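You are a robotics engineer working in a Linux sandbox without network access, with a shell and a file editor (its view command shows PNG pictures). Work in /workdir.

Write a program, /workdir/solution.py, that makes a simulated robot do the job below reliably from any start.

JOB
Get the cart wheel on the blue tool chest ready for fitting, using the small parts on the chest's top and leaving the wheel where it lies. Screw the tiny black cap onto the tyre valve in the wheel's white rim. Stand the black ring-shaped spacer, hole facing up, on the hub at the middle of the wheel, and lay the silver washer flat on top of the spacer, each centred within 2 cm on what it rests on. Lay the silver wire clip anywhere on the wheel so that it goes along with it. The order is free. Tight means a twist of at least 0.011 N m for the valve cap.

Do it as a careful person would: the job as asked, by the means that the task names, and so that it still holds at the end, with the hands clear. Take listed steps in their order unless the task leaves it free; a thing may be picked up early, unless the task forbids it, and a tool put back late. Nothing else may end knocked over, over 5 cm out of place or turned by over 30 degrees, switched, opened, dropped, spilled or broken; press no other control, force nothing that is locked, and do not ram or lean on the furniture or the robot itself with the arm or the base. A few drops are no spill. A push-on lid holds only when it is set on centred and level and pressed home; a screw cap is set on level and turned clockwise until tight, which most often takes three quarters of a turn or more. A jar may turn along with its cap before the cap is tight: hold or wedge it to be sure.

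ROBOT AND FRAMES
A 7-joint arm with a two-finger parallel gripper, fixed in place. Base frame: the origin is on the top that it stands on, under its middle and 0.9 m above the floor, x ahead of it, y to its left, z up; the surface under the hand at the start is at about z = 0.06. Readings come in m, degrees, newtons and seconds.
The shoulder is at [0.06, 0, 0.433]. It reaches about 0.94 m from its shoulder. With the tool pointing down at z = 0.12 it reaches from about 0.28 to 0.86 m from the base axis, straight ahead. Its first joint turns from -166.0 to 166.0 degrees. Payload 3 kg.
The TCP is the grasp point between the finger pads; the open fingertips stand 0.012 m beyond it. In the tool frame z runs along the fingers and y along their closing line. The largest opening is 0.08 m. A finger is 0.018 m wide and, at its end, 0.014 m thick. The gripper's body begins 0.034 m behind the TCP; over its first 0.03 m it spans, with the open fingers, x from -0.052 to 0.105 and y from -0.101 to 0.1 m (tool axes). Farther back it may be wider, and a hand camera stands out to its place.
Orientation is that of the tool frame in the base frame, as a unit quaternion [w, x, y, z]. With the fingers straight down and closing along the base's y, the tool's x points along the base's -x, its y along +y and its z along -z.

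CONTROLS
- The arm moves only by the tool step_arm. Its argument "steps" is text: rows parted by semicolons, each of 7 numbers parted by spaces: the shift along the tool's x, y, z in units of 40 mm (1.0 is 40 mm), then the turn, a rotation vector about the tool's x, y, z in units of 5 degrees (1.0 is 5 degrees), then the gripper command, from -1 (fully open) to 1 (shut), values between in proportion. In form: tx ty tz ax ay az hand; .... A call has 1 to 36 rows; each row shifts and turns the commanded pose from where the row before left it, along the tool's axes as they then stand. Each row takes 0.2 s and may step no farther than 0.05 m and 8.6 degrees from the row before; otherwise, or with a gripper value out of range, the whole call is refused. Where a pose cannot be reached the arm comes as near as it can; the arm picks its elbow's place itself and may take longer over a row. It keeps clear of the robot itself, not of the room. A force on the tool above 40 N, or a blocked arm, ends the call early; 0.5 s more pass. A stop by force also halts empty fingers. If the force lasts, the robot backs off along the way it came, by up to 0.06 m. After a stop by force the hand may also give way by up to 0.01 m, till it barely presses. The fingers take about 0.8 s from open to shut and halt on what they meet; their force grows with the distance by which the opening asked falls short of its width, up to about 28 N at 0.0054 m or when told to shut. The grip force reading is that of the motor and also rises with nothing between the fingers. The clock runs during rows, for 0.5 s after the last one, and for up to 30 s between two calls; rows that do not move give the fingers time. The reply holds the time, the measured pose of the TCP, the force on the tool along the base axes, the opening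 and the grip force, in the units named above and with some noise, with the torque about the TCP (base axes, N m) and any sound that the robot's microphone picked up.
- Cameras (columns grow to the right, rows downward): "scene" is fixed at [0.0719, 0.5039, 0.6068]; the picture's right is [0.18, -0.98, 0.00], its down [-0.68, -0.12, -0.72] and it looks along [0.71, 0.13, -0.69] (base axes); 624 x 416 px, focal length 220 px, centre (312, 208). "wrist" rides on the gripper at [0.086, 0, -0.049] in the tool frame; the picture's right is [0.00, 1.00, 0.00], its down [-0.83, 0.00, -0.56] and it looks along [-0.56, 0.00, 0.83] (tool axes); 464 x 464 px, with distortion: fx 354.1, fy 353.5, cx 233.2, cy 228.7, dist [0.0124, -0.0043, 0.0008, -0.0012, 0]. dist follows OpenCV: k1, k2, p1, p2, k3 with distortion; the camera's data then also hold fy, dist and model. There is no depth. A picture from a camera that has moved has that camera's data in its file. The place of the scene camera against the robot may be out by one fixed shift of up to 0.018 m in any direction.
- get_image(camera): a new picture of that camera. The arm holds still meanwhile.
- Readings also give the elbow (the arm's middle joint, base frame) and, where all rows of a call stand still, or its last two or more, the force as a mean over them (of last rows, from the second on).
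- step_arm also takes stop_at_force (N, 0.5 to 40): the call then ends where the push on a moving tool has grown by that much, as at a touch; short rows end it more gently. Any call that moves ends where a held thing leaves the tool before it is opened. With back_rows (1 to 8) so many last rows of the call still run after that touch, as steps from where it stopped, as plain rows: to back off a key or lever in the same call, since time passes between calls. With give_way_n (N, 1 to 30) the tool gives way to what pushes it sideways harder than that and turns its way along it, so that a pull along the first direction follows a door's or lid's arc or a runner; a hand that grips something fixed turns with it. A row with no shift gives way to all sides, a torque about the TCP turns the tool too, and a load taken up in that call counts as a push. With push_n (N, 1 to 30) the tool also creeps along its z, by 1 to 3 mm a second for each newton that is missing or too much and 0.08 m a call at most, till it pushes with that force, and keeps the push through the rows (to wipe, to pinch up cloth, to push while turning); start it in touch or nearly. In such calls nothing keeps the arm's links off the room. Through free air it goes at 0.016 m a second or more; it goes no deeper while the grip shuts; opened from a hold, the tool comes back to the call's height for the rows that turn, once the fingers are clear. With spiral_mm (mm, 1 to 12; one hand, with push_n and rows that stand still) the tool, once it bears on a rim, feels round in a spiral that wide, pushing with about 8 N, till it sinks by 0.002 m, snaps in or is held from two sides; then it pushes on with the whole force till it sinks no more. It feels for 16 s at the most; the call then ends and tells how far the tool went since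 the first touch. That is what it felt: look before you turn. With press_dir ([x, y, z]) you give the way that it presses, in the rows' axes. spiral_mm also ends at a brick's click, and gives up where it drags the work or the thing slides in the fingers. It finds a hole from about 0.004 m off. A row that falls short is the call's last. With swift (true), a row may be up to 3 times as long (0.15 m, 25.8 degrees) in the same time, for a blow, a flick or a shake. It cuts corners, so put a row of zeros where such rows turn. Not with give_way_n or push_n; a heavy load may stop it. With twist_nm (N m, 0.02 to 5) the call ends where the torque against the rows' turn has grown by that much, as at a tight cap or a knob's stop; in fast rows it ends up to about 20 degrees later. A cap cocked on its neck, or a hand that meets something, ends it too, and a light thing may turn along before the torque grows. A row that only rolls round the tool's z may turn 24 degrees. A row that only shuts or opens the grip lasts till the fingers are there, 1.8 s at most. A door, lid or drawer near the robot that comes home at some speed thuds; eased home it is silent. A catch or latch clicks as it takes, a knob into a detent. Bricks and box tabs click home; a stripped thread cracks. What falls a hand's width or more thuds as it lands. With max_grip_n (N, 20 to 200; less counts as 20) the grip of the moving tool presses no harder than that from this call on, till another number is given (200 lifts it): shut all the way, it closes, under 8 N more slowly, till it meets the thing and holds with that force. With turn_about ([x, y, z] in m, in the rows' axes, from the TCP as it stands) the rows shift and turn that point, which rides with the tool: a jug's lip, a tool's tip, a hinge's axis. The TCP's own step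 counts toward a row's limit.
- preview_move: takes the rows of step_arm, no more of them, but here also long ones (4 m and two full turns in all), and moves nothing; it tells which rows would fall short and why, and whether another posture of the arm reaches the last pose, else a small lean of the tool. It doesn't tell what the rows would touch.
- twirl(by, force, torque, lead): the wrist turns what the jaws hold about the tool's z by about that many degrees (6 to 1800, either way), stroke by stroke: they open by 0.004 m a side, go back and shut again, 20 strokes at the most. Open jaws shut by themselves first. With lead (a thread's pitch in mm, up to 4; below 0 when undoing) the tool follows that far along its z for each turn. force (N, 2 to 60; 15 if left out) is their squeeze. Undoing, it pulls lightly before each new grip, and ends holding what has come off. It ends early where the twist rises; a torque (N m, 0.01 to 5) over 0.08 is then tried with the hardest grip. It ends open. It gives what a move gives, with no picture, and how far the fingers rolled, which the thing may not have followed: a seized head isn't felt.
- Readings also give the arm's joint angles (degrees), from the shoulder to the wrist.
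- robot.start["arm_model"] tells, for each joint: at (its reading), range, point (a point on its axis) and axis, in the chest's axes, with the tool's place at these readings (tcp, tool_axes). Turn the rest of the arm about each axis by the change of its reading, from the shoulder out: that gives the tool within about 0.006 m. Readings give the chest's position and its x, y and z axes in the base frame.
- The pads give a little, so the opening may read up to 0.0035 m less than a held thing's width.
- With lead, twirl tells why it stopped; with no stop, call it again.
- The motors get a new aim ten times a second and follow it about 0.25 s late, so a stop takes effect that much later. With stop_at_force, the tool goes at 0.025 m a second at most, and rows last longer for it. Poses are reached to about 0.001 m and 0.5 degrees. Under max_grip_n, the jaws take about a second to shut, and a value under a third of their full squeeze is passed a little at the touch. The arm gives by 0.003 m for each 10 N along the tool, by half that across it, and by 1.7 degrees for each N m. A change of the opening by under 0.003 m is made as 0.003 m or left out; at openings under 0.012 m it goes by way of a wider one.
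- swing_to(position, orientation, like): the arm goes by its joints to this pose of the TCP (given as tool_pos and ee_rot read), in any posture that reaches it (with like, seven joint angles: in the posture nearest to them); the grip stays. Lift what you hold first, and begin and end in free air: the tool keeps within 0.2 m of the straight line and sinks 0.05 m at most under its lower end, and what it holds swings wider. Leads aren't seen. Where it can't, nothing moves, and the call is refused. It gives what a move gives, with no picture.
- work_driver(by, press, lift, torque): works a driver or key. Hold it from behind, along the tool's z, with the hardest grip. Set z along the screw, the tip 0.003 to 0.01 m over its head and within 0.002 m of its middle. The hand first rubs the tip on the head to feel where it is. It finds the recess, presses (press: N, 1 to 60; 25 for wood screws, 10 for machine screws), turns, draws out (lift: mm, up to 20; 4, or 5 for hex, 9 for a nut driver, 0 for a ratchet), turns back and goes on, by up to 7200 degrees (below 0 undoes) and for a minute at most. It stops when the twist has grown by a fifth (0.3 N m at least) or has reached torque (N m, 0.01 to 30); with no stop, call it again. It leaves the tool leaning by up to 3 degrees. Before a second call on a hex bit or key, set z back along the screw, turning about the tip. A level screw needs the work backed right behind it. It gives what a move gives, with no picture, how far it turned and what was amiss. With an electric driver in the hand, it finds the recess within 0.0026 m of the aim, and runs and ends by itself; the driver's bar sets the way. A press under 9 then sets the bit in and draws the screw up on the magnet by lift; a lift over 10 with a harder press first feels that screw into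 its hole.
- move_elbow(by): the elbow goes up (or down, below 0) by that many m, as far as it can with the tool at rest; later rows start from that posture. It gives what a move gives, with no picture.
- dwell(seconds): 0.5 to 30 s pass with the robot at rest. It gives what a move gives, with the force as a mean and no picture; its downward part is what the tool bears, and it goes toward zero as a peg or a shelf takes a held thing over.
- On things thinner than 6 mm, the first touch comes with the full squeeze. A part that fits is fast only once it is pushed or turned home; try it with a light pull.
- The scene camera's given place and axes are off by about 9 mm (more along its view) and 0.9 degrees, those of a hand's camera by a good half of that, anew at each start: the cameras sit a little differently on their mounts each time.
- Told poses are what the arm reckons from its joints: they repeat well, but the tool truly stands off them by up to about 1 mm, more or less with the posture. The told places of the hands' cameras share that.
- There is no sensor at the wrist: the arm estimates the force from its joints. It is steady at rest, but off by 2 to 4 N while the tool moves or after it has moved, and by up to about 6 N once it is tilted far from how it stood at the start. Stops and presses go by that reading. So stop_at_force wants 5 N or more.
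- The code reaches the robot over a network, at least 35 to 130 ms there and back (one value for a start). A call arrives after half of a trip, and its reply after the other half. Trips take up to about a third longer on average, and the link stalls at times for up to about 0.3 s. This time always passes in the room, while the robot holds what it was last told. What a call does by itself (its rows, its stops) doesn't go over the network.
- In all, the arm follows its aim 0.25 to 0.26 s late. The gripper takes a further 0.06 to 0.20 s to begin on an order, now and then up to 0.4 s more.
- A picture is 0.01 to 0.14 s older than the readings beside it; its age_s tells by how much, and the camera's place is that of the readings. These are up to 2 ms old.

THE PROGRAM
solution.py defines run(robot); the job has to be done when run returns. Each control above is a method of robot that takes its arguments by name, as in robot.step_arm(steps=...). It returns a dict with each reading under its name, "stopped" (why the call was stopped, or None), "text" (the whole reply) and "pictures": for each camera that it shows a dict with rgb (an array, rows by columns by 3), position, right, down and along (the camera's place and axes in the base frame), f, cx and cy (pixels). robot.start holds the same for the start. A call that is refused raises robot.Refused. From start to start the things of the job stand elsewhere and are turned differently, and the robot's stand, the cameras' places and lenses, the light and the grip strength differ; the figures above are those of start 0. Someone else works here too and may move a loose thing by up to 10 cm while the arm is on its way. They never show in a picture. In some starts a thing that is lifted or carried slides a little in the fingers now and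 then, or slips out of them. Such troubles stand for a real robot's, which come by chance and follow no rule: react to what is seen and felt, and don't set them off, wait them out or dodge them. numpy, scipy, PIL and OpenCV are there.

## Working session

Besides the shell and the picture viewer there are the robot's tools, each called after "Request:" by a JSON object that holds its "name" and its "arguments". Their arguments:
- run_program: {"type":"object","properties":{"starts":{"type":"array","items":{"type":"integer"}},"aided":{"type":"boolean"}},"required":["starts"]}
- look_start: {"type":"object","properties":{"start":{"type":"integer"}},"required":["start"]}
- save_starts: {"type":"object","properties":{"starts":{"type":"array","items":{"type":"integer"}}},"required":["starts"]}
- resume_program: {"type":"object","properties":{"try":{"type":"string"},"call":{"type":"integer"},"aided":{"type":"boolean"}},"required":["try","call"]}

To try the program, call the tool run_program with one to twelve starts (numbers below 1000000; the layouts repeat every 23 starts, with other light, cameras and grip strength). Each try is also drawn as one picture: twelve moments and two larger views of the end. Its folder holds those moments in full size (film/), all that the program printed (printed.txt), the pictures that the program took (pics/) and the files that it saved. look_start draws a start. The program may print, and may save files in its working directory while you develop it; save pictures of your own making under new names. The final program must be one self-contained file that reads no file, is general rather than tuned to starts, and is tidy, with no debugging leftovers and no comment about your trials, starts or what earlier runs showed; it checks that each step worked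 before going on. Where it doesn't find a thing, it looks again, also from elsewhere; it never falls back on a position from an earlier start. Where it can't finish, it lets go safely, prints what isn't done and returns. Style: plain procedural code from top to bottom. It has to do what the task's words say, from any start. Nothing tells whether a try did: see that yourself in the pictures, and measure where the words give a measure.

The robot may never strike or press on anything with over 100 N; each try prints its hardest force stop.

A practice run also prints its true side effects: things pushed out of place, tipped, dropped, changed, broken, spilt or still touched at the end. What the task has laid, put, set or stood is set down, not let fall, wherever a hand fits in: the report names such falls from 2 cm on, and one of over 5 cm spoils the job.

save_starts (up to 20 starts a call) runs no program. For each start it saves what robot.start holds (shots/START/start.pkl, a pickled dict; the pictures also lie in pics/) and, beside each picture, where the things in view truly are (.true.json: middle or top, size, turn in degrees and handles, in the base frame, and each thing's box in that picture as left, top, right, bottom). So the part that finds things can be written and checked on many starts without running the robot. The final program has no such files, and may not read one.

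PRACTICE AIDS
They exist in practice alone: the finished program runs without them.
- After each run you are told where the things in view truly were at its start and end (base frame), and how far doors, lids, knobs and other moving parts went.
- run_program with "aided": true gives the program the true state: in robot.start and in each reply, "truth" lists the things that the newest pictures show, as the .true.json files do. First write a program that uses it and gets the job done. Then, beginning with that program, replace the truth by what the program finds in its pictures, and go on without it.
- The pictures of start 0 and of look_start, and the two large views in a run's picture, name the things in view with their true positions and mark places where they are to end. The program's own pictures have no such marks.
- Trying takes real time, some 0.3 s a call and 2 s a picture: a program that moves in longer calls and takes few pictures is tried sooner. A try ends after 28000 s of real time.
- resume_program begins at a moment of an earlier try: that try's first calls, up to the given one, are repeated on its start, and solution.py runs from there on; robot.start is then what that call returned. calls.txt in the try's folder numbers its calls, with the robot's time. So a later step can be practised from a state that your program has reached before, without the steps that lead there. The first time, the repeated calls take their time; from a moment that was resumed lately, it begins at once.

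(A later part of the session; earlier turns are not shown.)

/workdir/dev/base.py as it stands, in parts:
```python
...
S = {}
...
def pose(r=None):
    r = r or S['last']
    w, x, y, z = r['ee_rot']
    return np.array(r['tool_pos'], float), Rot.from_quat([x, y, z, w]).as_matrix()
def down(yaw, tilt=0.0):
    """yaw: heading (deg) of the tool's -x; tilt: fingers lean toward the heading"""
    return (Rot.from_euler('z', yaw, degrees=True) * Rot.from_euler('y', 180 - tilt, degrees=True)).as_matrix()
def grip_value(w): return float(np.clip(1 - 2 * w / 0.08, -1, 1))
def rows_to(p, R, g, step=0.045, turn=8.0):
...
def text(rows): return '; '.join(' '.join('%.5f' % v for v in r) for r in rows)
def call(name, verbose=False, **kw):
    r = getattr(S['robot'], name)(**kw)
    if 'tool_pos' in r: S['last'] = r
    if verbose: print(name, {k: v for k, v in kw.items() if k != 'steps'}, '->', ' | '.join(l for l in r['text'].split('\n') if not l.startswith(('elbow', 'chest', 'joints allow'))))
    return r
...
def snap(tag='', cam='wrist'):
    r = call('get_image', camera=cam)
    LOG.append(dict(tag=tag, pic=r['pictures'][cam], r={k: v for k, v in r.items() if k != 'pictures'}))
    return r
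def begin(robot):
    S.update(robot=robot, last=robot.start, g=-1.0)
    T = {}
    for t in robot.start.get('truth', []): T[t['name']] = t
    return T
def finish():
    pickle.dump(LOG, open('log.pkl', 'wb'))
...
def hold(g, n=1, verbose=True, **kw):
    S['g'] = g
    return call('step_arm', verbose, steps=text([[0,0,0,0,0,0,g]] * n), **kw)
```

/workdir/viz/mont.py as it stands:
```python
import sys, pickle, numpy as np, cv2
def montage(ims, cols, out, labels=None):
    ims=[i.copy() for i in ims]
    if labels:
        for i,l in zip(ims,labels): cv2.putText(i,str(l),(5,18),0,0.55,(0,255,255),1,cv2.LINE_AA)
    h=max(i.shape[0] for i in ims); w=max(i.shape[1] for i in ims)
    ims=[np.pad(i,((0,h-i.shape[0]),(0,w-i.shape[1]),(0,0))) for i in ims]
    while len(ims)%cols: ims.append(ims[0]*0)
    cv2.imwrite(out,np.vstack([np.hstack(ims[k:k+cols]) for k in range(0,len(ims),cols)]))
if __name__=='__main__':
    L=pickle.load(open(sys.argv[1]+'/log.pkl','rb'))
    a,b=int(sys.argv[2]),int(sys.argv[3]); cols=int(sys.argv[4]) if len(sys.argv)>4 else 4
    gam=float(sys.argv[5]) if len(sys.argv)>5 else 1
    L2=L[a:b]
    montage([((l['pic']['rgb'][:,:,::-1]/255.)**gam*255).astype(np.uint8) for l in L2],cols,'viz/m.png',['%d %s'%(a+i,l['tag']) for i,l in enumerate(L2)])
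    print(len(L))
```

View /workdir/viz/m.png

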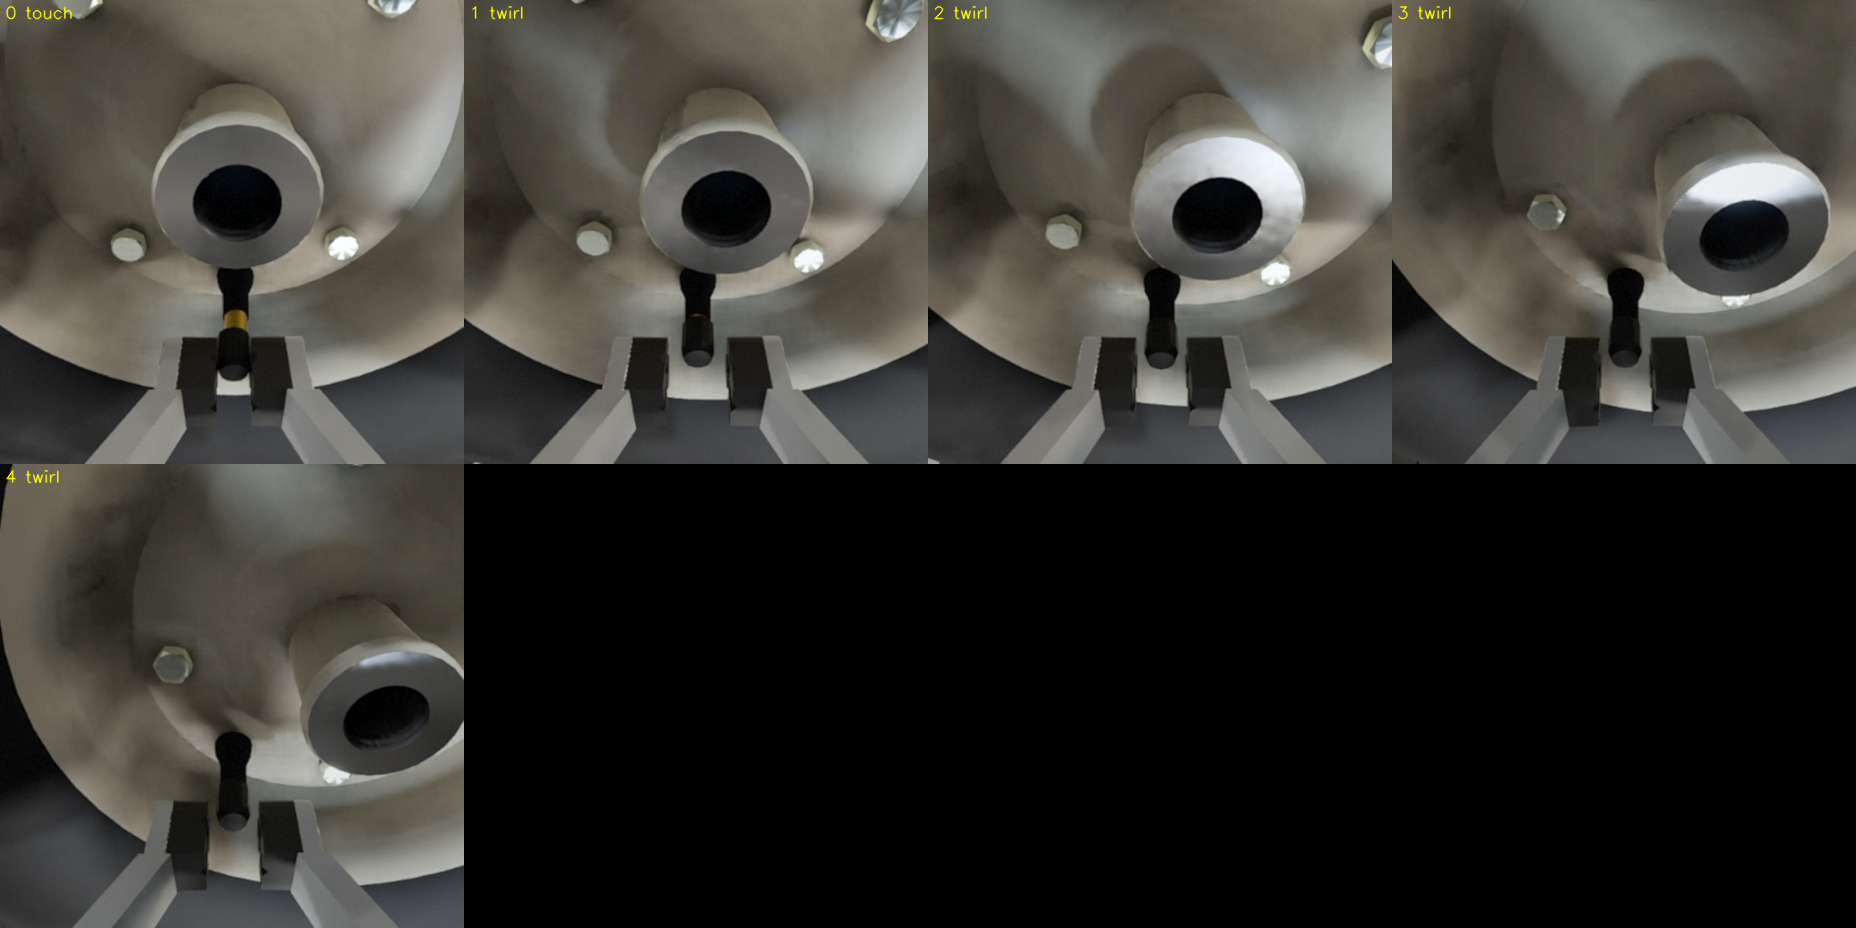

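```bash
cd /workdir; ls -la --time-style=full-iso runs/007_start13 runs/006_start13| cut -c 30-; cat > dev/e5.py <<'E'
def tr(r): return [(t['centre'], t['yaw'], t['tilt']) for t in r.get('truth', []) if t['name'] == 'valve cap']
def run(robot):
    T = begin(robot); S['g'] = 1
    R = down(-14)
    for dx, dy in [(0,0),(0,0),(.5,0),(-.5,0),(0,.5),(0,-.5),(1,0),(-1,0),(0,1),(0,-1),(0,1.5),(1.5,0),(-1.5,0),(2,0),(0,2)]:
        p = np.array([0.5016 + dx / 1000, -0.1672 + dy / 1000, 0.1525])
        rows = rows_to(p, R, 1); call('step_arm', steps=text(rows)); a = pose()[0]
        r = call('step_arm', steps=text([[0, 0, 1/40, 0, 0, 0, 1]] * 11), stop_at_force=5)
        print(dx, dy, (a - [0.5016, -0.1672, 0]) * 1000, (pose()[0] - [0.5016, -0.1672, 0]) * 1000, r['ft_force'], bool(r['stopped']), tr(snap()), r.get('sound'))
        call('step_arm', steps=text(rows_to(np.r_[pose()[0][:2], 0.1535], R, 1)))
    finish()
E
cat dev/base.py dev/e5.py > solution.py
```

```text
096 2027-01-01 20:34:50.473712181 +0000 .
096 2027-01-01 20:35:09.773712995 +0000 ..
173 1970-01-01 00:00:00.000000000 +0000 calls.txt
096 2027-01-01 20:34:50.461712180 +0000 film
846 1970-01-01 00:00:00.000000000 +0000 film.png
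793 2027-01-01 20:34:37.129711618 +0000 printed.txt
338 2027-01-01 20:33:54.434446153 +0000 solution.py



096 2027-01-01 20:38:12.933720720 +0000 .
096 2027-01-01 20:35:09.773712995 +0000 ..
605 1970-01-01 00:00:00.000000000 +0000 calls.txt
096 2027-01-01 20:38:12.925720720 +0000 film
383 1970-01-01 00:00:00.000000000 +0000 film.png
128 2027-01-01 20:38:00.925720214 +0000 log.pkl
096 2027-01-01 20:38:00.912487488 +0000 pics
396 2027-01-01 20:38:00.921720214 +0000 printed.txt
092 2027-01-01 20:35:09.778203573 +0000 solution.py
```

Request:
{"name": "resume_program", "arguments": {"try": "runs/005_start13", "call": 21, "aided": true}}

```text
start 13: the program ran to its end; ended at 67 s after 60 calls; force stops 0; side effects: none; picture: runs/008_start13/film.png
truly, at the start (base frame, m): cart wheel middle [0.451, -0.155, 0.103], turned -14.0 degrees; wheel spacer middle [0.723, -0.031, 0.071], turned 98.0 degrees; axle washer middle [0.753, -0.085, 0.061], turned -125.0 degrees; axle clip middle [0.736, -0.213, 0.061], turned 90.0 degrees; valve cap middle [0.71, 0.04, 0.066], turned 90.0 degrees; top tool chest drawer middle [0.6, -0.01, -0.03], slid to 0.0 (shut 0.0, open 0.375)
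truly, at the end (base frame, m): cart wheel middle [0.451, -0.155, 0.103], turned -14.0 degrees; wheel spacer middle [0.723, -0.031, 0.071], turned 98.0 degrees; axle washer middle [0.753, -0.085, 0.061], turned -125.0 degrees; valve cap middle [0.502, -0.167, 0.134], turned 46.0 degrees; top tool chest drawer middle [0.6, -0.01, -0.03], slid to 0.0 (shut 0.0, open 0.375); second tool chest drawer middle [0.6, -0.01, -0.126], slid to 0.0 (shut 0.0, open 0.375); third tool chest drawer middle [0.6, -0.01, -0.223], slid to 0.0 (shut 0.0, open 0.375)
truly, parts that move: top tool chest drawer slides from 0 (shut) to 375 (open) mm: 0 at the start, 0 to 0 on the way, 0 at the end; second tool chest drawer slides from 0 (shut) to 375 (open) mm: 0 at the start, 0 to 0 on the way, 0 at the end; third tool chest drawer slides from 0 (shut) to 375 (open) mm: 0 at the start, 0 to 0 on the way, 0 at the end
0 0 [ -0.7   0.  152.6] [ -0.6  -0.3 145. ] [-1.1, -1.9, 2.2] True [([0.502, -0.167, 0.134], 76.0, 0)] None
0 0 [ -0.6   0.7 152.5] [ -0.3   0.6 152.3] [-1.9, -2.3, -0.7] True [([0.502, -0.167, 0.139], 76.0, 2)] None
0.5 0 [  1.   -0.2 152.9] [  1.   -0.1 152.4] [-0.4, -1.6, -0.2] True [([0.504, -0.167, 0.139], 76.0, 3)] None
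-0.5 0 [  0.   -0.2 152.4] [  0.5  -0.5 151.7] [-3.9, -1.0, -0.3] True [([0.503, -0.167, 0.138], 75.0, 9)] None
0 0.5 [  0.3   0.4 153.2] [  0.6   0.6 152.7] [-1.3, -0.9, 1.3] True [([0.503, -0.166, 0.139], 76.0, 8)] None
0 -0.5 [ -0.4  -0.7 152.5] [ -0.4  -0.4 147.5] [0.4, -2.5, -0.2] True [([0.502, -0.167, 0.134], 63.0, 0)] None
1 0 [ -0.6  -0.1 150.7] [ -0.5   0.  150.8] [-4.8, -1.5, -0.9] True [([0.502, -0.167, 0.134], 45.0, 2)] None
-1 0 [  1.6  -0.1 155.2] [  1.7  -0.4 152.6] [0.0, -0.5, 0.7] True [([0.502, -0.167, 0.134], 46.0, 0)] None
0 1 [  0.1   1.  152.6] [  0.    0.8 152.4] [-3.0, -1.8, 1.4] True [([0.502, -0.167, 0.134], 46.0, 0)] None
0 -1 [ -0.9  -0.4 152.5] [ -0.8  -0.3 152.5] [-0.4, 0.1, 1.3] True [([0.502, -0.167, 0.134], 46.0, 0)] None
0 1.5 [  0.5   1.1 152.3] [  0.5   0.9 152.3] [-1.1, -1.3, 1.6] True [([0.502, -0.167, 0.134], 46.0, 0)] None
1.5 0 [  1.3   1.2 152.3] [  1.2   1.  152.3] [-3.0, -2.1, 2.5] True [([0.502, -0.167, 0.134], 46.0, 0)] None
-1.5 0 [ -1.3   0.5 152.3] [ -1.2   0.5 152.3] [-0.6, -1.3, 1.1] True [([0.502, -0.167, 0.134], 46.0, 0)] None
2 0 [  1.5  -0.1 152.4] [  1.6  -0.2 152.3] [-0.9, 0.1, 1.4] True [([0.502, -0.167, 0.134], 46.0, 0)] None
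0 2 [ -0.1   2.4 152.4] [  0.1   2.2 152.4] [-1.3, 0.3, 1.2] True [([0.502, -0.167, 0.134], 46.0, 0)] None
```

```bash
cd /workdir; d=$(ls -d runs/*/ | tail -1); cat $d/printed.txt
```

```text
0 0 [ -0.7   0.  152.6] [ -0.6  -0.3 145. ] [-1.1, -1.9, 2.2] True [([0.502, -0.167, 0.134], 76.0, 0)] None
0 0 [ -0.6   0.7 152.5] [ -0.3   0.6 152.3] [-1.9, -2.3, -0.7] True [([0.502, -0.167, 0.139], 76.0, 2)] None
0.5 0 [  1.   -0.2 152.9] [  1.   -0.1 152.4] [-0.4, -1.6, -0.2] True [([0.504, -0.167, 0.139], 76.0, 3)] None
-0.5 0 [  0.   -0.2 152.4] [  0.5  -0.5 151.7] [-3.9, -1.0, -0.3] True [([0.503, -0.167, 0.138], 75.0, 9)] None
0 0.5 [  0.3   0.4 153.2] [  0.6   0.6 152.7] [-1.3, -0.9, 1.3] True [([0.503, -0.166, 0.139], 76.0, 8)] None
0 -0.5 [ -0.4  -0.7 152.5] [ -0.4  -0.4 147.5] [0.4, -2.5, -0.2] True [([0.502, -0.167, 0.134], 63.0, 0)] None
1 0 [ -0.6  -0.1 150.7] [ -0.5   0.  150.8] [-4.8, -1.5, -0.9] True [([0.502, -0.167, 0.134], 45.0, 2)] None
-1 0 [  1.6  -0.1 155.2] [  1.7  -0.4 152.6] [0.0, -0.5, 0.7] True [([0.502, -0.167, 0.134], 46.0, 0)] None
0 1 [  0.1   1.  152.6] [  0.    0.8 152.4] [-3.0, -1.8, 1.4] True [([0.502, -0.167, 0.134], 46.0, 0)] None
0 -1 [ -0.9  -0.4 152.5] [ -0.8  -0.3 152.5] [-0.4, 0.1, 1.3] True [([0.502, -0.167, 0.134], 46.0, 0)] None
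0 1.5 [  0.5   1.1 152.3] [  0.5   0.9 152.3] [-1.1, -1.3, 1.6] True [([0.502, -0.167, 0.134], 46.0, 0)] None
1.5 0 [  1.3   1.2 152.3] [  1.2   1.  152.3] [-3.0, -2.1, 2.5] True [([0.502, -0.167, 0.134], 46.0, 0)] None
-1.5 0 [ -1.3   0.5 152.3] [ -1.2   0.5 152.3] [-0.6, -1.3, 1.1] True [([0.502, -0.167, 0.134], 46.0, 0)] None
2 0 [  1.5  -0.1 152.4] [  1.6  -0.2 152.3] [-0.9, 0.1, 1.4] True [([0.502, -0.167, 0.134], 46.0, 0)] None
0 2 [ -0.1   2.4 152.4] [  0.1   2.2 152.4] [-1.3, 0.3, 1.2] True [([0.502, -0.167, 0.134], 46.0, 0)] None
```

```bash
cd /workdir; cat runs/007_start13/calls.txt | tail -12
cat > dev/e6.py <<'E'
def tr(r): return [(t['centre'], t['yaw'], t['tilt']) for t in r.get('truth', []) if t['name'] == 'valve cap']
def run(robot):
    T = begin(robot); S['g'] = 1
    for f, tq in ((10, .012), (10, .02), (10, .02), (10, .025), (10, .03), (10, .04), (10, .05), (15, .07), (25, .12), (40, .25)):
        r = call('twirl', by=90, force=f, torque=tq, lead=0.8); print(f, tq, r['text'].split('\n')[-4:], tr(snap()))
    finish()
E
cat dev/base.py dev/e6.py > solution.py
```

```text
22 19.4 s step_arm
23 20.9 s step_arm
24 21.0 s get_image
25 22.1 s dwell
26 94.6 s twirl
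27 94.7 s get_image
28 167.0 s twirl
29 167.1 s get_image
30 237.1 s twirl
31 237.2 s get_image
32 250.7 s twirl
33 250.8 s get_image
```

Request:
{"name": "resume_program", "arguments": {"try": "runs/007_start13", "call": 32, "aided": true}}

```text
start 13: the program ran to its end; ended at 379 s after 20 calls; force stops 0; side effects: none; picture: runs/009_start13/film.png
truly, at the start (base frame, m): cart wheel middle [0.451, -0.155, 0.103], turned -14.0 degrees; wheel spacer middle [0.723, -0.031, 0.071], turned 98.0 degrees; axle washer middle [0.753, -0.085, 0.061], turned -125.0 degrees; axle clip middle [0.736, -0.213, 0.061], turned 90.0 degrees; valve cap middle [0.71, 0.04, 0.066], turned 90.0 degrees; top tool chest drawer middle [0.6, -0.01, -0.03], slid to 0.0 (shut 0.0, open 0.375)
truly, at the end (base frame, m): cart wheel middle [0.451, -0.155, 0.103], turned -14.0 degrees; wheel spacer middle [0.723, -0.031, 0.071], turned 98.0 degrees; axle washer middle [0.753, -0.085, 0.061], turned -125.0 degrees; valve cap middle [0.502, -0.167, 0.132], turned 27.0 degrees; top tool chest drawer middle [0.6, -0.01, -0.03], slid to 0.0 (shut 0.0, open 0.375); second tool chest drawer middle [0.6, -0.01, -0.126], slid to 0.0 (shut 0.0, open 0.375); third tool chest drawer middle [0.6, -0.01, -0.223], slid to 0.0 (shut 0.0, open 0.375)
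truly, parts that move: top tool chest drawer slides from 0 (shut) to 375 (open) mm: 0 at the start, 0 to 0 on the way, 0 at the end; second tool chest drawer slides from 0 (shut) to 375 (open) mm: 0 at the start, 0 to 0 on the way, 0 at the end; third tool chest drawer slides from 0 (shut) to 375 (open) mm: 0 at the start, 0 to 0 on the way, 0 at the end
10 0.012 ['chest axes: [[1.0, 0.0, 0.0], [0.0, 1.0, 0.0], [0.0, 0.0, 1.0]]', 'fingers rolled: 13.0', 'strokes: 2', 'stopped: the twist at the wrist rose to the torque asked for'] [([0.502, -0.167, 0.132], 27.0, 0)]
10 0.02 ['chest axes: [[1.0, 0.0, 0.0], [0.0, 1.0, 0.0], [0.0, 0.0, 1.0]]', 'fingers rolled: 2.0', 'strokes: 2', 'stopped: the twist at the wrist rose to the torque asked for'] [([0.502, -0.167, 0.132], 27.0, 0)]
10 0.02 ['chest axes: [[1.0, 0.0, 0.0], [0.0, 1.0, 0.0], [0.0, 0.0, 1.0]]', 'fingers rolled: 1.0', 'strokes: 2', 'stopped: the twist at the wrist rose to the torque asked for'] [([0.502, -0.167, 0.132], 27.0, 0)]
10 0.025 ['chest axes: [[1.0, 0.0, 0.0], [0.0, 1.0, 0.0], [0.0, 0.0, 1.0]]', 'fingers rolled: 1.0', 'strokes: 2', 'stopped: the twist at the wrist rose to the torque asked for'] [([0.502, -0.167, 0.132], 27.0, 0)]
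10 0.03 ['chest axes: [[1.0, 0.0, 0.0], [0.0, 1.0, 0.0], [0.0, 0.0, 1.0]]', 'fingers rolled: 2.0', 'strokes: 2', 'stopped: the twist at the wrist rose to the torque asked for'] [([0.502, -0.167, 0.132], 27.0, 0)]
10 0.04 ['chest axes: [[1.0, 0.0, 0.0], [0.0, 1.0, 0.0], [0.0, 0.0, 1.0]]', 'fingers rolled: 2.0', 'strokes: 2', 'stopped: the twist at the wrist rose to the torque asked for'] [([0.502, -0.167, 0.132], 27.0, 0)]
10 0.05 ['chest axes: [[1.0, 0.0, 0.0], [0.0, 1.0, 0.0], [0.0, 0.0, 1.0]]', 'fingers rolled: 2.0', 'strokes: 2', 'stopped: the twist at the wrist rose to the torque asked for'] [([0.502, -0.167, 0.132], 27.0, 0)]
15 0.07 ['chest axes: [[1.0, 0.0, 0.0], [0.0, 1.0, 0.0], [0.0, 0.0, 1.0]]', 'fingers rolled: 2.0', 'strokes: 2', 'stopped: the twist at the wrist rose to the torque asked for'] [([0.502, -0.167, 0.132], 28.0, 0)]
25 0.12 ['chest axes: [[1.0, 0.0, 0.0], [0.0, 1.0, 0.0], [0.0, 0.0, 1.0]]', 'fingers rolled: 79.0', 'strokes: 2', 'stopped: the twist at the wrist rose to the torque asked for'] [([0.502, -0.167, 0.132], 27.0, 0)]
40 0.25 ['chest position: [-0.0, -0.0001, 0.433]', 'chest axes: [[1.0, 0.0, 0.0], [0.0, 1.0, 0.0], [0.0, 0.0, 1.0]]', 'fingers rolled: 90.0', 'strokes: 2'] [([0.502, -0.167, 0.132], 27.0, 0)]
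```

```bash
cd /workdir; d=$(ls -d runs/*/ | tail -1); cat $d/printed.txt | sed 's/.chest axes[^'"'"']*//'
```

```text
10 0.012 [', 'fingers rolled: 13.0', 'strokes: 2', 'stopped: the twist at the wrist rose to the torque asked for'] [([0.502, -0.167, 0.132], 27.0, 0)]
10 0.02 [', 'fingers rolled: 2.0', 'strokes: 2', 'stopped: the twist at the wrist rose to the torque asked for'] [([0.502, -0.167, 0.132], 27.0, 0)]
10 0.02 [', 'fingers rolled: 1.0', 'strokes: 2', 'stopped: the twist at the wrist rose to the torque asked for'] [([0.502, -0.167, 0.132], 27.0, 0)]
10 0.025 [', 'fingers rolled: 1.0', 'strokes: 2', 'stopped: the twist at the wrist rose to the torque asked for'] [([0.502, -0.167, 0.132], 27.0, 0)]
10 0.03 [', 'fingers rolled: 2.0', 'strokes: 2', 'stopped: the twist at the wrist rose to the torque asked for'] [([0.502, -0.167, 0.132], 27.0, 0)]
10 0.04 [', 'fingers rolled: 2.0', 'strokes: 2', 'stopped: the twist at the wrist rose to the torque asked for'] [([0.502, -0.167, 0.132], 27.0, 0)]
10 0.05 [', 'fingers rolled: 2.0', 'strokes: 2', 'stopped: the twist at the wrist rose to the torque asked for'] [([0.502, -0.167, 0.132], 27.0, 0)]
15 0.07 [', 'fingers rolled: 2.0', 'strokes: 2', 'stopped: the twist at the wrist rose to the torque asked for'] [([0.502, -0.167, 0.132], 28.0, 0)]
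25 0.12 [', 'fingers rolled: 79.0', 'strokes: 2', 'stopped: the twist at the wrist rose to the torque asked for'] [([0.502, -0.167, 0.132], 27.0, 0)]
40 0.25 ['chest position: [-0.0, -0.0001, 0.433]', ', 'fingers rolled: 90.0', 'strokes: 2'] [([0.502, -0.167, 0.132], 27.0, 0)]
```

```bash
cd /workdir
cat >> dev/base.py <<'E'
def azim(p): return np.degrees(np.arctan2(p[1], p[0] - 0.06))
def angles():
    p, R = pose()
    yaw = np.degrees(np.arctan2(-R[0, 1], R[1, 1])); near = azim(p) - S['last']['joint angles'][6]
    yaw = near + (yaw - near + 180) % 360 - 180
    h = np.array([np.cos(np.radians(yaw)), np.sin(np.radians(yaw)), 0])
    return yaw, np.degrees(np.arctan2(R[:, 2] @ h, -R[2, 2]))
def go(p, yaw, tilt=0, g=None, step=0.04, verbose=False, quiet=False, **kw):
    if g is not None: S['g'] = g
    p = np.array(p, float); p0, R0 = S.get('aim') or pose(); y0, t0 = angles()
    n = int(max(1, np.ceil(np.linalg.norm(p - p0) / step), np.ceil(np.hypot(yaw - y0, tilt - t0) / 7.5)))
    rows = []; Ra = R0
    for i in range(1, n + 1):
        Rb = down(y0 + (yaw - y0) * i / n, t0 + (tilt - t0) * i / n)
        rows.append([*(Ra.T @ (p - p0) / n / 0.04), *(np.degrees(Rot.from_matrix(Ra.T @ Rb).as_rotvec()) / 5), S['g']]); Ra = Rb
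    while rows:
        r = call('step_arm', verbose, steps=text(rows[:36]), **kw); rows = rows[36:]
        if r['stopped']:
            if not quiet: print('STOPPED', r['stopped'])
            break
    q, Q = pose()
    S['aim'] = None if r['stopped'] else (p + 0.3 * (q - p), Rb @ Rot.from_rotvec(0.3 * Rot.from_matrix(Rb.T @ Q).as_rotvec()).as_matrix())
    if not quiet: print('go err mm', ((q - p) * 1000).round(1), 'deg', np.degrees(Rot.from_matrix(Rb.T @ Q).as_rotvec()).round(1), 'J', r['joint angles'], 't', r['time_s'], 'w', r['gripper_width'], r.get('sound', ''))
    return r
def tr(r, name): return [(t['centre'], t['yaw'], t['tilt']) for t in r.get('truth', []) if t['name'] == name]
E
cat > dev/e7.py <<'E'
def tip_offset(yaw, tilt):
    R = down(yaw, tilt)
    return R @ np.array([0.009 * np.sign(tilt) * min(1, abs(tilt) / 10), 0, 0.012])
def run(robot):
    T = begin(robot)
    w = np.array([0.438, 0.354])
    go([w[0], w[1], 0.3], azim(w) + 180, 0)
    # clip
    c = np.array([0.671, 0.441, 0.06]); yaw = 225
    go(c + [0, 0, 0.14], yaw, 0, grip_value(0.035)); snap('clip')
    go(c + [0, 0, 0.02], yaw, 0); snap('clip')
    go(c + [0, 0, 0.008], yaw, 0, step=0.002, stop_at_force=5); snap('touch')
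    go(pose()[0] + [0, 0, 0.0003], yaw, 0)
    hold(1, max_grip_n=20); print(tr(snap('grip'), 'axle clip'))
    go(c + [0, 0, 0.12], yaw, 0); print(tr(snap('up'), 'axle clip'))
    d = w + 0.115 * np.array([np.cos(np.radians(135)), np.sin(np.radians(135))])
    go([*d, 0.18], yaw, 0); snap('over')
    go([*d, 0.165], yaw, 0)
    go([*d, 0.145], yaw, 0, step=0.002, stop_at_force=5); print(pose()[0], tr(snap('down'), 'axle clip'))
    hold(grip_value(0.03))
    go([*d, 0.22], yaw, 0); print(tr(snap('left'), 'axle clip'))
    for name, c, wd, top in (('wheel spacer', np.array([0.523, 0.711, 0.06]), 0.045, 0.142), ('axle washer', np.array([0.677, 0.591, 0.06]), 0.05, 0.164)):
        yaw = azim(c) + 180; tilt = -28
        off = tip_offset(yaw, tilt) if name == 'axle washer' else down(yaw, tilt) @ [0, 0, 0.004] - [0, 0, 0.011]
        go([*w, 0.25], yaw, 0)
        go(c - off + [0, 0, 0.08], yaw, tilt, grip_value(wd)); snap(name)
        go(c - off + [0, 0, 0.01], yaw, tilt); snap(name)
        if name == 'axle washer':
            go(c - off - [0, 0, 0.004], yaw, tilt, step=0.002, stop_at_force=5); print(pose()[0] - (c - off))
            go(pose()[0] + [0, 0, 0.0003], yaw, tilt)
        else: go(c - off, yaw, tilt)
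        snap('low')
        hold(1, max_grip_n=20); print(tr(snap('grip'), name))
        go(c - off + [0, 0, 0.14], yaw, tilt); print(tr(snap('up'), name))
        t = np.array([*w, top]) - off
        go(t + [0, 0, 0.04], yaw, tilt); snap('over')
        go(t + [0, 0, 0.006], yaw, tilt)
        go(t - [0, 0, 0.005], yaw, tilt, step=0.002, stop_at_force=5); print(pose()[0] - t, tr(snap('down'), name))
        hold(grip_value(wd))
        go(t + [0, 0, 0.05], yaw, tilt); print(tr(snap('left'), name))
    finish()
E
cat dev/base.py dev/e7.py > solution.py
```

```text
(no output)
```

Request:
{"name": "run_program", "arguments": {"starts": [2], "aided": true}}

```text
start 2: the program ran to its end; ended at 62 s after 59 calls; force stops 2, the hardest at 77 N; side effects: none; picture: runs/010_start2/film.png
truly, at the start (base frame, m): cart wheel middle [0.438, 0.354, 0.103], turned 135.0 degrees; wheel spacer middle [0.523, 0.711, 0.071], turned 43.0 degrees; axle washer middle [0.677, 0.591, 0.061], turned 53.0 degrees; axle clip middle [0.671, 0.441, 0.061], turned 135.0 degrees
truly, at the end (base frame, m): cart wheel middle [0.438, 0.354, 0.103], turned 135.0 degrees; wheel spacer middle [0.472, 0.652, 0.071], turned 42.0 degrees; axle washer middle [0.441, 0.357, 0.144], turned 68.0 degrees; axle clip middle [0.355, 0.436, 0.146], turned 135.0 degrees; top tool chest drawer middle [0.432, 0.488, -0.03], slid to 0.0 (shut 0.0, open 0.375)
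truly, parts that move: top tool chest drawer slides from 0 (shut) to 375 (open) mm: 0 at the start, 0 to 0 on the way, 0 at the end; second tool chest drawer slides from 0 (shut) to 375 (open) mm: 0 at the start, 0 to 0 on the way, 0 at the end
orque: [-0.09, 0.06, 0.22] | gripper_width: 0.0446 | grip_force: 0.0 | joint angles: [26.2, 28.6, 11.0, 145.5, -14.7, -20.1, -187.5] | stops so far: 2, the hardest at 77 N
go err mm [-0.6 -0.7  0.2] deg [-0.3 -0.3  0.2] J [20.1, 19.9, 16.5, 148.2, -18.8, -14.0, -182.9] t 42.5 w 0.0446 
[([0.472, 0.652, 0.071], 42.0, 0)]
go err mm [-0.5  0.  -0.4] deg [ 0.1  0.  -0. ] J [16.6, 12.8, 26.0, 133.9, -9.6, 34.9, -173.9] t 44.2 w 0.0446 
go err mm [ 0.3 -0.1  1.8] deg [ 0.1  0.1 -0. ] J [34.7, 71.5, 14.8, 55.9, -23.4, 26.6, -169.3] t 46.6 w 0.0496 
go err mm [0.3 0.1 1.4] deg [ 0.1  0.4 -0.1] J [36.5, 84.4, 14.8, 42.5, -23.2, 26.5, -171.2] t 47.8 w 0.0496 
STOPPED stopped in row 8: the force on the tool changed by as much as was asked; the commanded pose now lies on the row's line, as far along as the tool got
go err mm [ 0.4 -0.3  5.3] deg [-0.   0.3 -0.1] J [37.1, 87.1, 15.0, 38.7, -22.9, 27.5, -171.9] t 50.0 w 0.0496 
[ 0.0004 -0.0003  0.0013]
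go err mm [ 0.1  0.  -0.3] deg [ 0.2 -0.2  0. ] J [37.1, 87.6, 15.3, 37.6, -22.5, 28.6, -172.4] t 50.8 w 0.0496 
step_arm {'max_grip_n': 20} -> time_s: 52.9 | tool_pos: [0.6792, 0.5924, 0.0761] | ee_rot: [-0.091, 0.901, 0.362, 0.222] | ft_force: [1.5, 0.0, -0.7] | mean force: [1.51, -0.07, -0.67] | torque: [-0.04, 0.1, 0.25] | gripper_width: 0.0269 | grip_force: 16.6 | joint angles: [37.1, 87.6, 15.3, 37.6, -22.5, 28.6, -172.4] | stops so far: 2, the hardest at 77 N
[([0.68, 0.594, 0.061], 69.0, 0)]
go err mm [-0.6  0.1 -0.5] deg [ 0.2 -0.2  0. ] J [33.0, 64.3, 17.1, 60.8, -24.5, 29.9, -168.5] t 54.4 w 0.0269 
[([0.679, 0.595, 0.199], 69.0, 0)]
go err mm [-0.7  1.5  0.8] deg [-0.1 -0.2  0.1] J [53.9, 17.8, -18.1, 146.0, -37.3, -13.5, -147.3] t 56.9 w 0.0269 
go err mm [0.3 0.7 1. ] deg [ 0.  -0.2  0. ] J [58.2, 24.8, -22.1, 144.6, -34.3, -19.2, -148.0] t 57.8 w 0.0269 
go err mm [0.  0.2 0.3] deg [-0.1 -0.2  0.1] J [59.1, 27.2, -22.7, 144.2, -33.2, -21.0, -148.2] t 59.6 w 0.0269 
[ 0.      0.0002 -0.0047] [([0.441, 0.357, 0.16], 68.0, 1)]
step_arm {} -> time_s: 60.9 | tool_pos: [0.4398, 0.3558, 0.1741] | ee_rot: [-0.089, 0.901, 0.361, 0.223] | ft_force: [1.8, 0.7, 0.7] | mean force: [1.76, 0.73, 0.69] | torque: [-0.08, 0.3, 0.2] | gripper_width: 0.0498 | grip_force: 0.0 | joint angles: [59.1, 27.2, -22.7, 144.2, -33.2, -21.0, -148.2] | stops so far: 2, the hardest at 77 N
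go err mm [-0.7  0.2  0.8] deg [-0.2 -0.   0.1] J [52.8, 15.9, -17.6, 146.3, -39.6, -12.3, -145.7] t 61.9 w 0.0498 
[([0.441, 0.357, 0.144], 68.0, 0)]
```

```bash
cd /workdir; d=$(ls -d runs/*/ | tail -1); cat $d/printed.txt | cut -c 1-260;  python3 viz/mont.py $d 0 24 6 0.7
```

```text
go err mm [ 0.5  0.2 -0.3] deg [ 0.1  0.  -0.2] J [67.7, 6.3, -24.6, 132.6, 4.1, 41.7, -183.1] t 6.7 w 0.08 
go err mm [-0.7  1.2 -0.5] deg [ 0.1 -0.2 -0. ] J [47.3, 54.9, -16.8, 70.5, 16.5, 57.1, -196.8] t 8.7 w 0.0354 
go err mm [ 0.7  0.2 -0.4] deg [ 0.  -0.1 -0. ] J [45.5, 68.8, -15.1, 63.2, 18.4, 50.2, -197.1] t 10.2 w 0.0354 
STOPPED stopped in row 5: the force on the tool changed by as much as was asked; the commanded pose now lies on the row's line, as far along as the tool got
go err mm [0.5 0.6 5.4] deg [ 0.  -0.1 -0. ] J [45.3, 69.7, -14.8, 62.6, 18.2, 49.9, -196.9] t 12.0 w 0.0354 
go err mm [ 0.2  0.  -0.2] deg [ 0.  -0.1 -0. ] J [45.3, 69.7, -14.8, 62.6, 18.3, 49.9, -196.9] t 12.8 w 0.0354 
step_arm {'max_grip_n': 20} -> time_s: 14.7 | tool_pos: [0.6716, 0.4416, 0.0736] | ee_rot: [0.0, 0.924, 0.383, 0.003] | ft_force: [1.0, 0.4, 0.8] | mean force: [0.95, 0.4, 0.83] | torque: [-0.04, 0.07, 0.01] | gripper_width: 0.0118 | grip_force: 17.1 | joint a
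[([0.669, 0.443, 0.061], 135.0, 90)]
go err mm [-0.8 -0.5  0.1] deg [-0.1  0.2 -0. ] J [47.4, 56.3, -16.8, 71.2, 17.1, 54.7, -197.1] t 16.0 w 0.0118 
[([0.668, 0.442, 0.169], 135.0, 90)]
go err mm [-0.9  0.5 -0.9] deg [ 0.   0.3 -0.2] J [73.9, 23.2, -16.6, 131.6, 14.4, 26.5, -179.4] t 18.4 w 0.0118 
go err mm [-0.1 -0.1 -0.3] deg [-0.1  0.2 -0. ] J [72.8, 25.3, -15.4, 131.1, 15.3, 25.1, -180.0] t 19.3 w 0.0118 
STOPPED stopped in row 5: the force on the tool changed by as much as was asked; the commanded pose now lies on the row's line, as far along as the tool got
go err mm [-0.6 -0.3 13. ] deg [-0.   0.1 -0. ] J [72.3, 26.2, -14.8, 130.9, 15.5, 24.4, -180.2] t 21.0 w 0.0118 
[0.3561 0.435  0.158 ] [([0.354, 0.436, 0.146], 135.0, 90)]
step_arm {} -> time_s: 22.1 | tool_pos: [0.3571, 0.4356, 0.158] | ee_rot: [0.0, 0.924, 0.383, 0.001] | ft_force: [0.8, -0.7, -0.3] | mean force: [0.74, -0.7, -0.13] | torque: [-0.02, 0.16, 0.03] | gripper_width: 0.0299 | grip_force: 0.1 | joint angles: [72.2, 
go err mm [-0.3 -0.6  0. ] deg [-0.   0.1 -0. ] J [73.9, 17.2, -17.4, 132.3, 9.5, 31.5, -175.9] t 23.0 w 0.0299 
[([0.355, 0.436, 0.146], 135.0, 90)]
go err mm [ 0.1 -0.6 -0.4] deg [ 0.1 -0.1 -0.2] J [62.3, 12.2, -18.9, 133.8, 7.1, 34.9, -199.1] t 24.3 w 0.0299 
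go err mm [1.3 0.1 0.5] deg [0.1 0.1 0.1] J [61.1, 67.9, -6.2, 61.7, 11.1, 22.7, -185.8] t 27.7 w 0.045 
STOPPED stopped in row 2: the force on the tool passed its limit at 45 N (the readings are from after the stop); the commanded pose is now the measured one
go err mm [ 0.2 -1.4  1.4] deg [ 0.2 -0.3  0.2] J [59.8, 78.6, -4.8, 52.0, 9.4, 21.9, -184.7] t 29.1 w 0.045 
go err mm [ 0.6 -0.4 11.2] deg [ 0.8  0.3 -0.3] J [59.1, 78.9, -3.7, 51.7, 9.3, 21.3, -186.0] t 30.0 w 0.0445 
step_arm {'max_grip_n': 20} -> time_s: 32.5 | tool_pos: [0.5208, 0.7091, 0.0762] | ee_rot: [-0.115, 0.853, 0.465, 0.208] | ft_force: [0.0, 0.1, 1.0] | mean force: [-8.38, -10.23, 17.78] | torque: [0.13, 0.05, 0.08] | gripper_width: 0.0141 | grip_force: 0.0 | j
[([0.472, 0.652, 0.071], 42.0, 0)]
go err mm [-2.1  1.1 -2.6] deg [ 0.2 -0.6 -0.2] J [61.0, 60.5, -5.6, 66.1, 9.0, 26.2, -184.9] t 34.8 w 0.0002 
[([0.472, 0.652, 0.071], 42.0, 0)]
go err mm [-0.8  0.4 -0.9] deg [-0.  -0.1 -0.2] J [20.9, 21.9, 16.2, 147.8, -16.4, -15.4, -185.8] t 37.5 w 0.0002 
go err mm [ 0.3  0.1 -0.2] deg [ 0.  -0.2 -0.2] J [25.7, 27.9, 11.5, 145.8, -14.8, -19.7, -187.4] t 38.4 w 0.0002 
STOPPED stopped in row 4: the force on the tool changed by as much as was asked; the commanded pose now lies on the row's line, as far along as the tool got
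go err mm [0.1 0.2 6.7] deg [ 0.2 -0.3 -0.3] J [26.3, 28.6, 11.0, 145.5, -14.7, -20.1, -187.5] t 39.8 w 0.0002 
[0.0001 0.0002 0.0017] [([0.472, 0.652, 0.071], 42.0, 0)]
step_arm {} -> time_s: 41.5 | tool_pos: [0.4374, 0.3526, 0.1582] | ee_rot: [-0.115, 0.852, 0.465, 0.21] | ft_force: [0.4, 0.5, 0.4] | mean force: [0.44, 0.5, 0.42] | torque: [-0.09, 0.06, 0.22] | gripper_width: 0.0446 | grip_force: 0.0 | joint angles: [26.2, 2
go err mm [-0.6 -0.7  0.2] deg [-0.3 -0.3  0.2] J [20.1, 19.9, 16.5, 148.2, -18.8, -14.0, -182.9] t 42.5 w 0.0446 
[([0.472, 0.652, 0.071], 42.0, 0)]
go err mm [-0.5  0.  -0.4] deg [ 0.1  0.  -0. ] J [16.6, 12.8, 26.0, 133.9, -9.6, 34.9, -173.9] t 44.2 w 0.0446 
go err mm [ 0.3 -0.1  1.8] deg [ 0.1  0.1 -0. ] J [34.7, 71.5, 14.8, 55.9, -23.4, 26.6, -169.3] t 46.6 w 0.0496 
go err mm [0.3 0.1 1.4] deg [ 0.1  0.4 -0.1] J [36.5, 84.4, 14.8, 42.5, -23.2, 26.5, -171.2] t 47.8 w 0.0496 
STOPPED stopped in row 8: the force on the tool changed by as much as was asked; the commanded pose now lies on the row's line, as far along as the tool got
go err mm [ 0.4 -0.3  5.3] deg [-0.   0.3 -0.1] J [37.1, 87.1, 15.0, 38.7, -22.9, 27.5, -171.9] t 50.0 w 0.0496 
[ 0.0004 -0.0003  0.0013]
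go err mm [ 0.1  0.  -0.3] deg [ 0.2 -0.2  0. ] J [37.1, 87.6, 15.3, 37.6, -22.5, 28.6, -172.4] t 50.8 w 0.0496 
step_arm {'max_grip_n': 20} -> time_s: 52.9 | tool_pos: [0.6792, 0.5924, 0.0761] | ee_rot: [-0.091, 0.901, 0.362, 0.222] | ft_force: [1.5, 0.0, -0.7] | mean force: [1.51, -0.07, -0.67] | torque: [-0.04, 0.1, 0.25] | gripper_width: 0.0269 | grip_force: 16.6 | j
[([0.68, 0.594, 0.061], 69.0, 0)]
go err mm [-0.6  0.1 -0.5] deg [ 0.2 -0.2  0. ] J [33.0, 64.3, 17.1, 60.8, -24.5, 29.9, -168.5] t 54.4 w 0.0269 
[([0.679, 0.595, 0.199], 69.0, 0)]
go err mm [-0.7  1.5  0.8] deg [-0.1 -0.2  0.1] J [53.9, 17.8, -18.1, 146.0, -37.3, -13.5, -147.3] t 56.9 w 0.0269 
go err mm [0.3 0.7 1. ] deg [ 0.  -0.2  0. ] J [58.2, 24.8, -22.1, 144.6, -34.3, -19.2, -148.0] t 57.8 w 0.0269 
go err mm [0.  0.2 0.3] deg [-0.1 -0.2  0.1] J [59.1, 27.2, -22.7, 144.2, -33.2, -21.0, -148.2] t 59.6 w 0.0269 
[ 0.      0.0002 -0.0047] [([0.441, 0.357, 0.16], 68.0, 1)]
step_arm {} -> time_s: 60.9 | tool_pos: [0.4398, 0.3558, 0.1741] | ee_rot: [-0.089, 0.901, 0.361, 0.223] | ft_force: [1.8, 0.7, 0.7] | mean force: [1.76, 0.73, 0.69] | torque: [-0.08, 0.3, 0.2] | gripper_width: 0.0498 | grip_force: 0.0 | joint angles: [59.1, 2
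go err mm [-0.7  0.2  0.8] deg [-0.2 -0.   0.1] J [52.8, 15.9, -17.6, 146.3, -39.6, -12.3, -145.7] t 61.9 w 0.0498 
[([0.441, 0.357, 0.144], 68.0, 0)]
24
```

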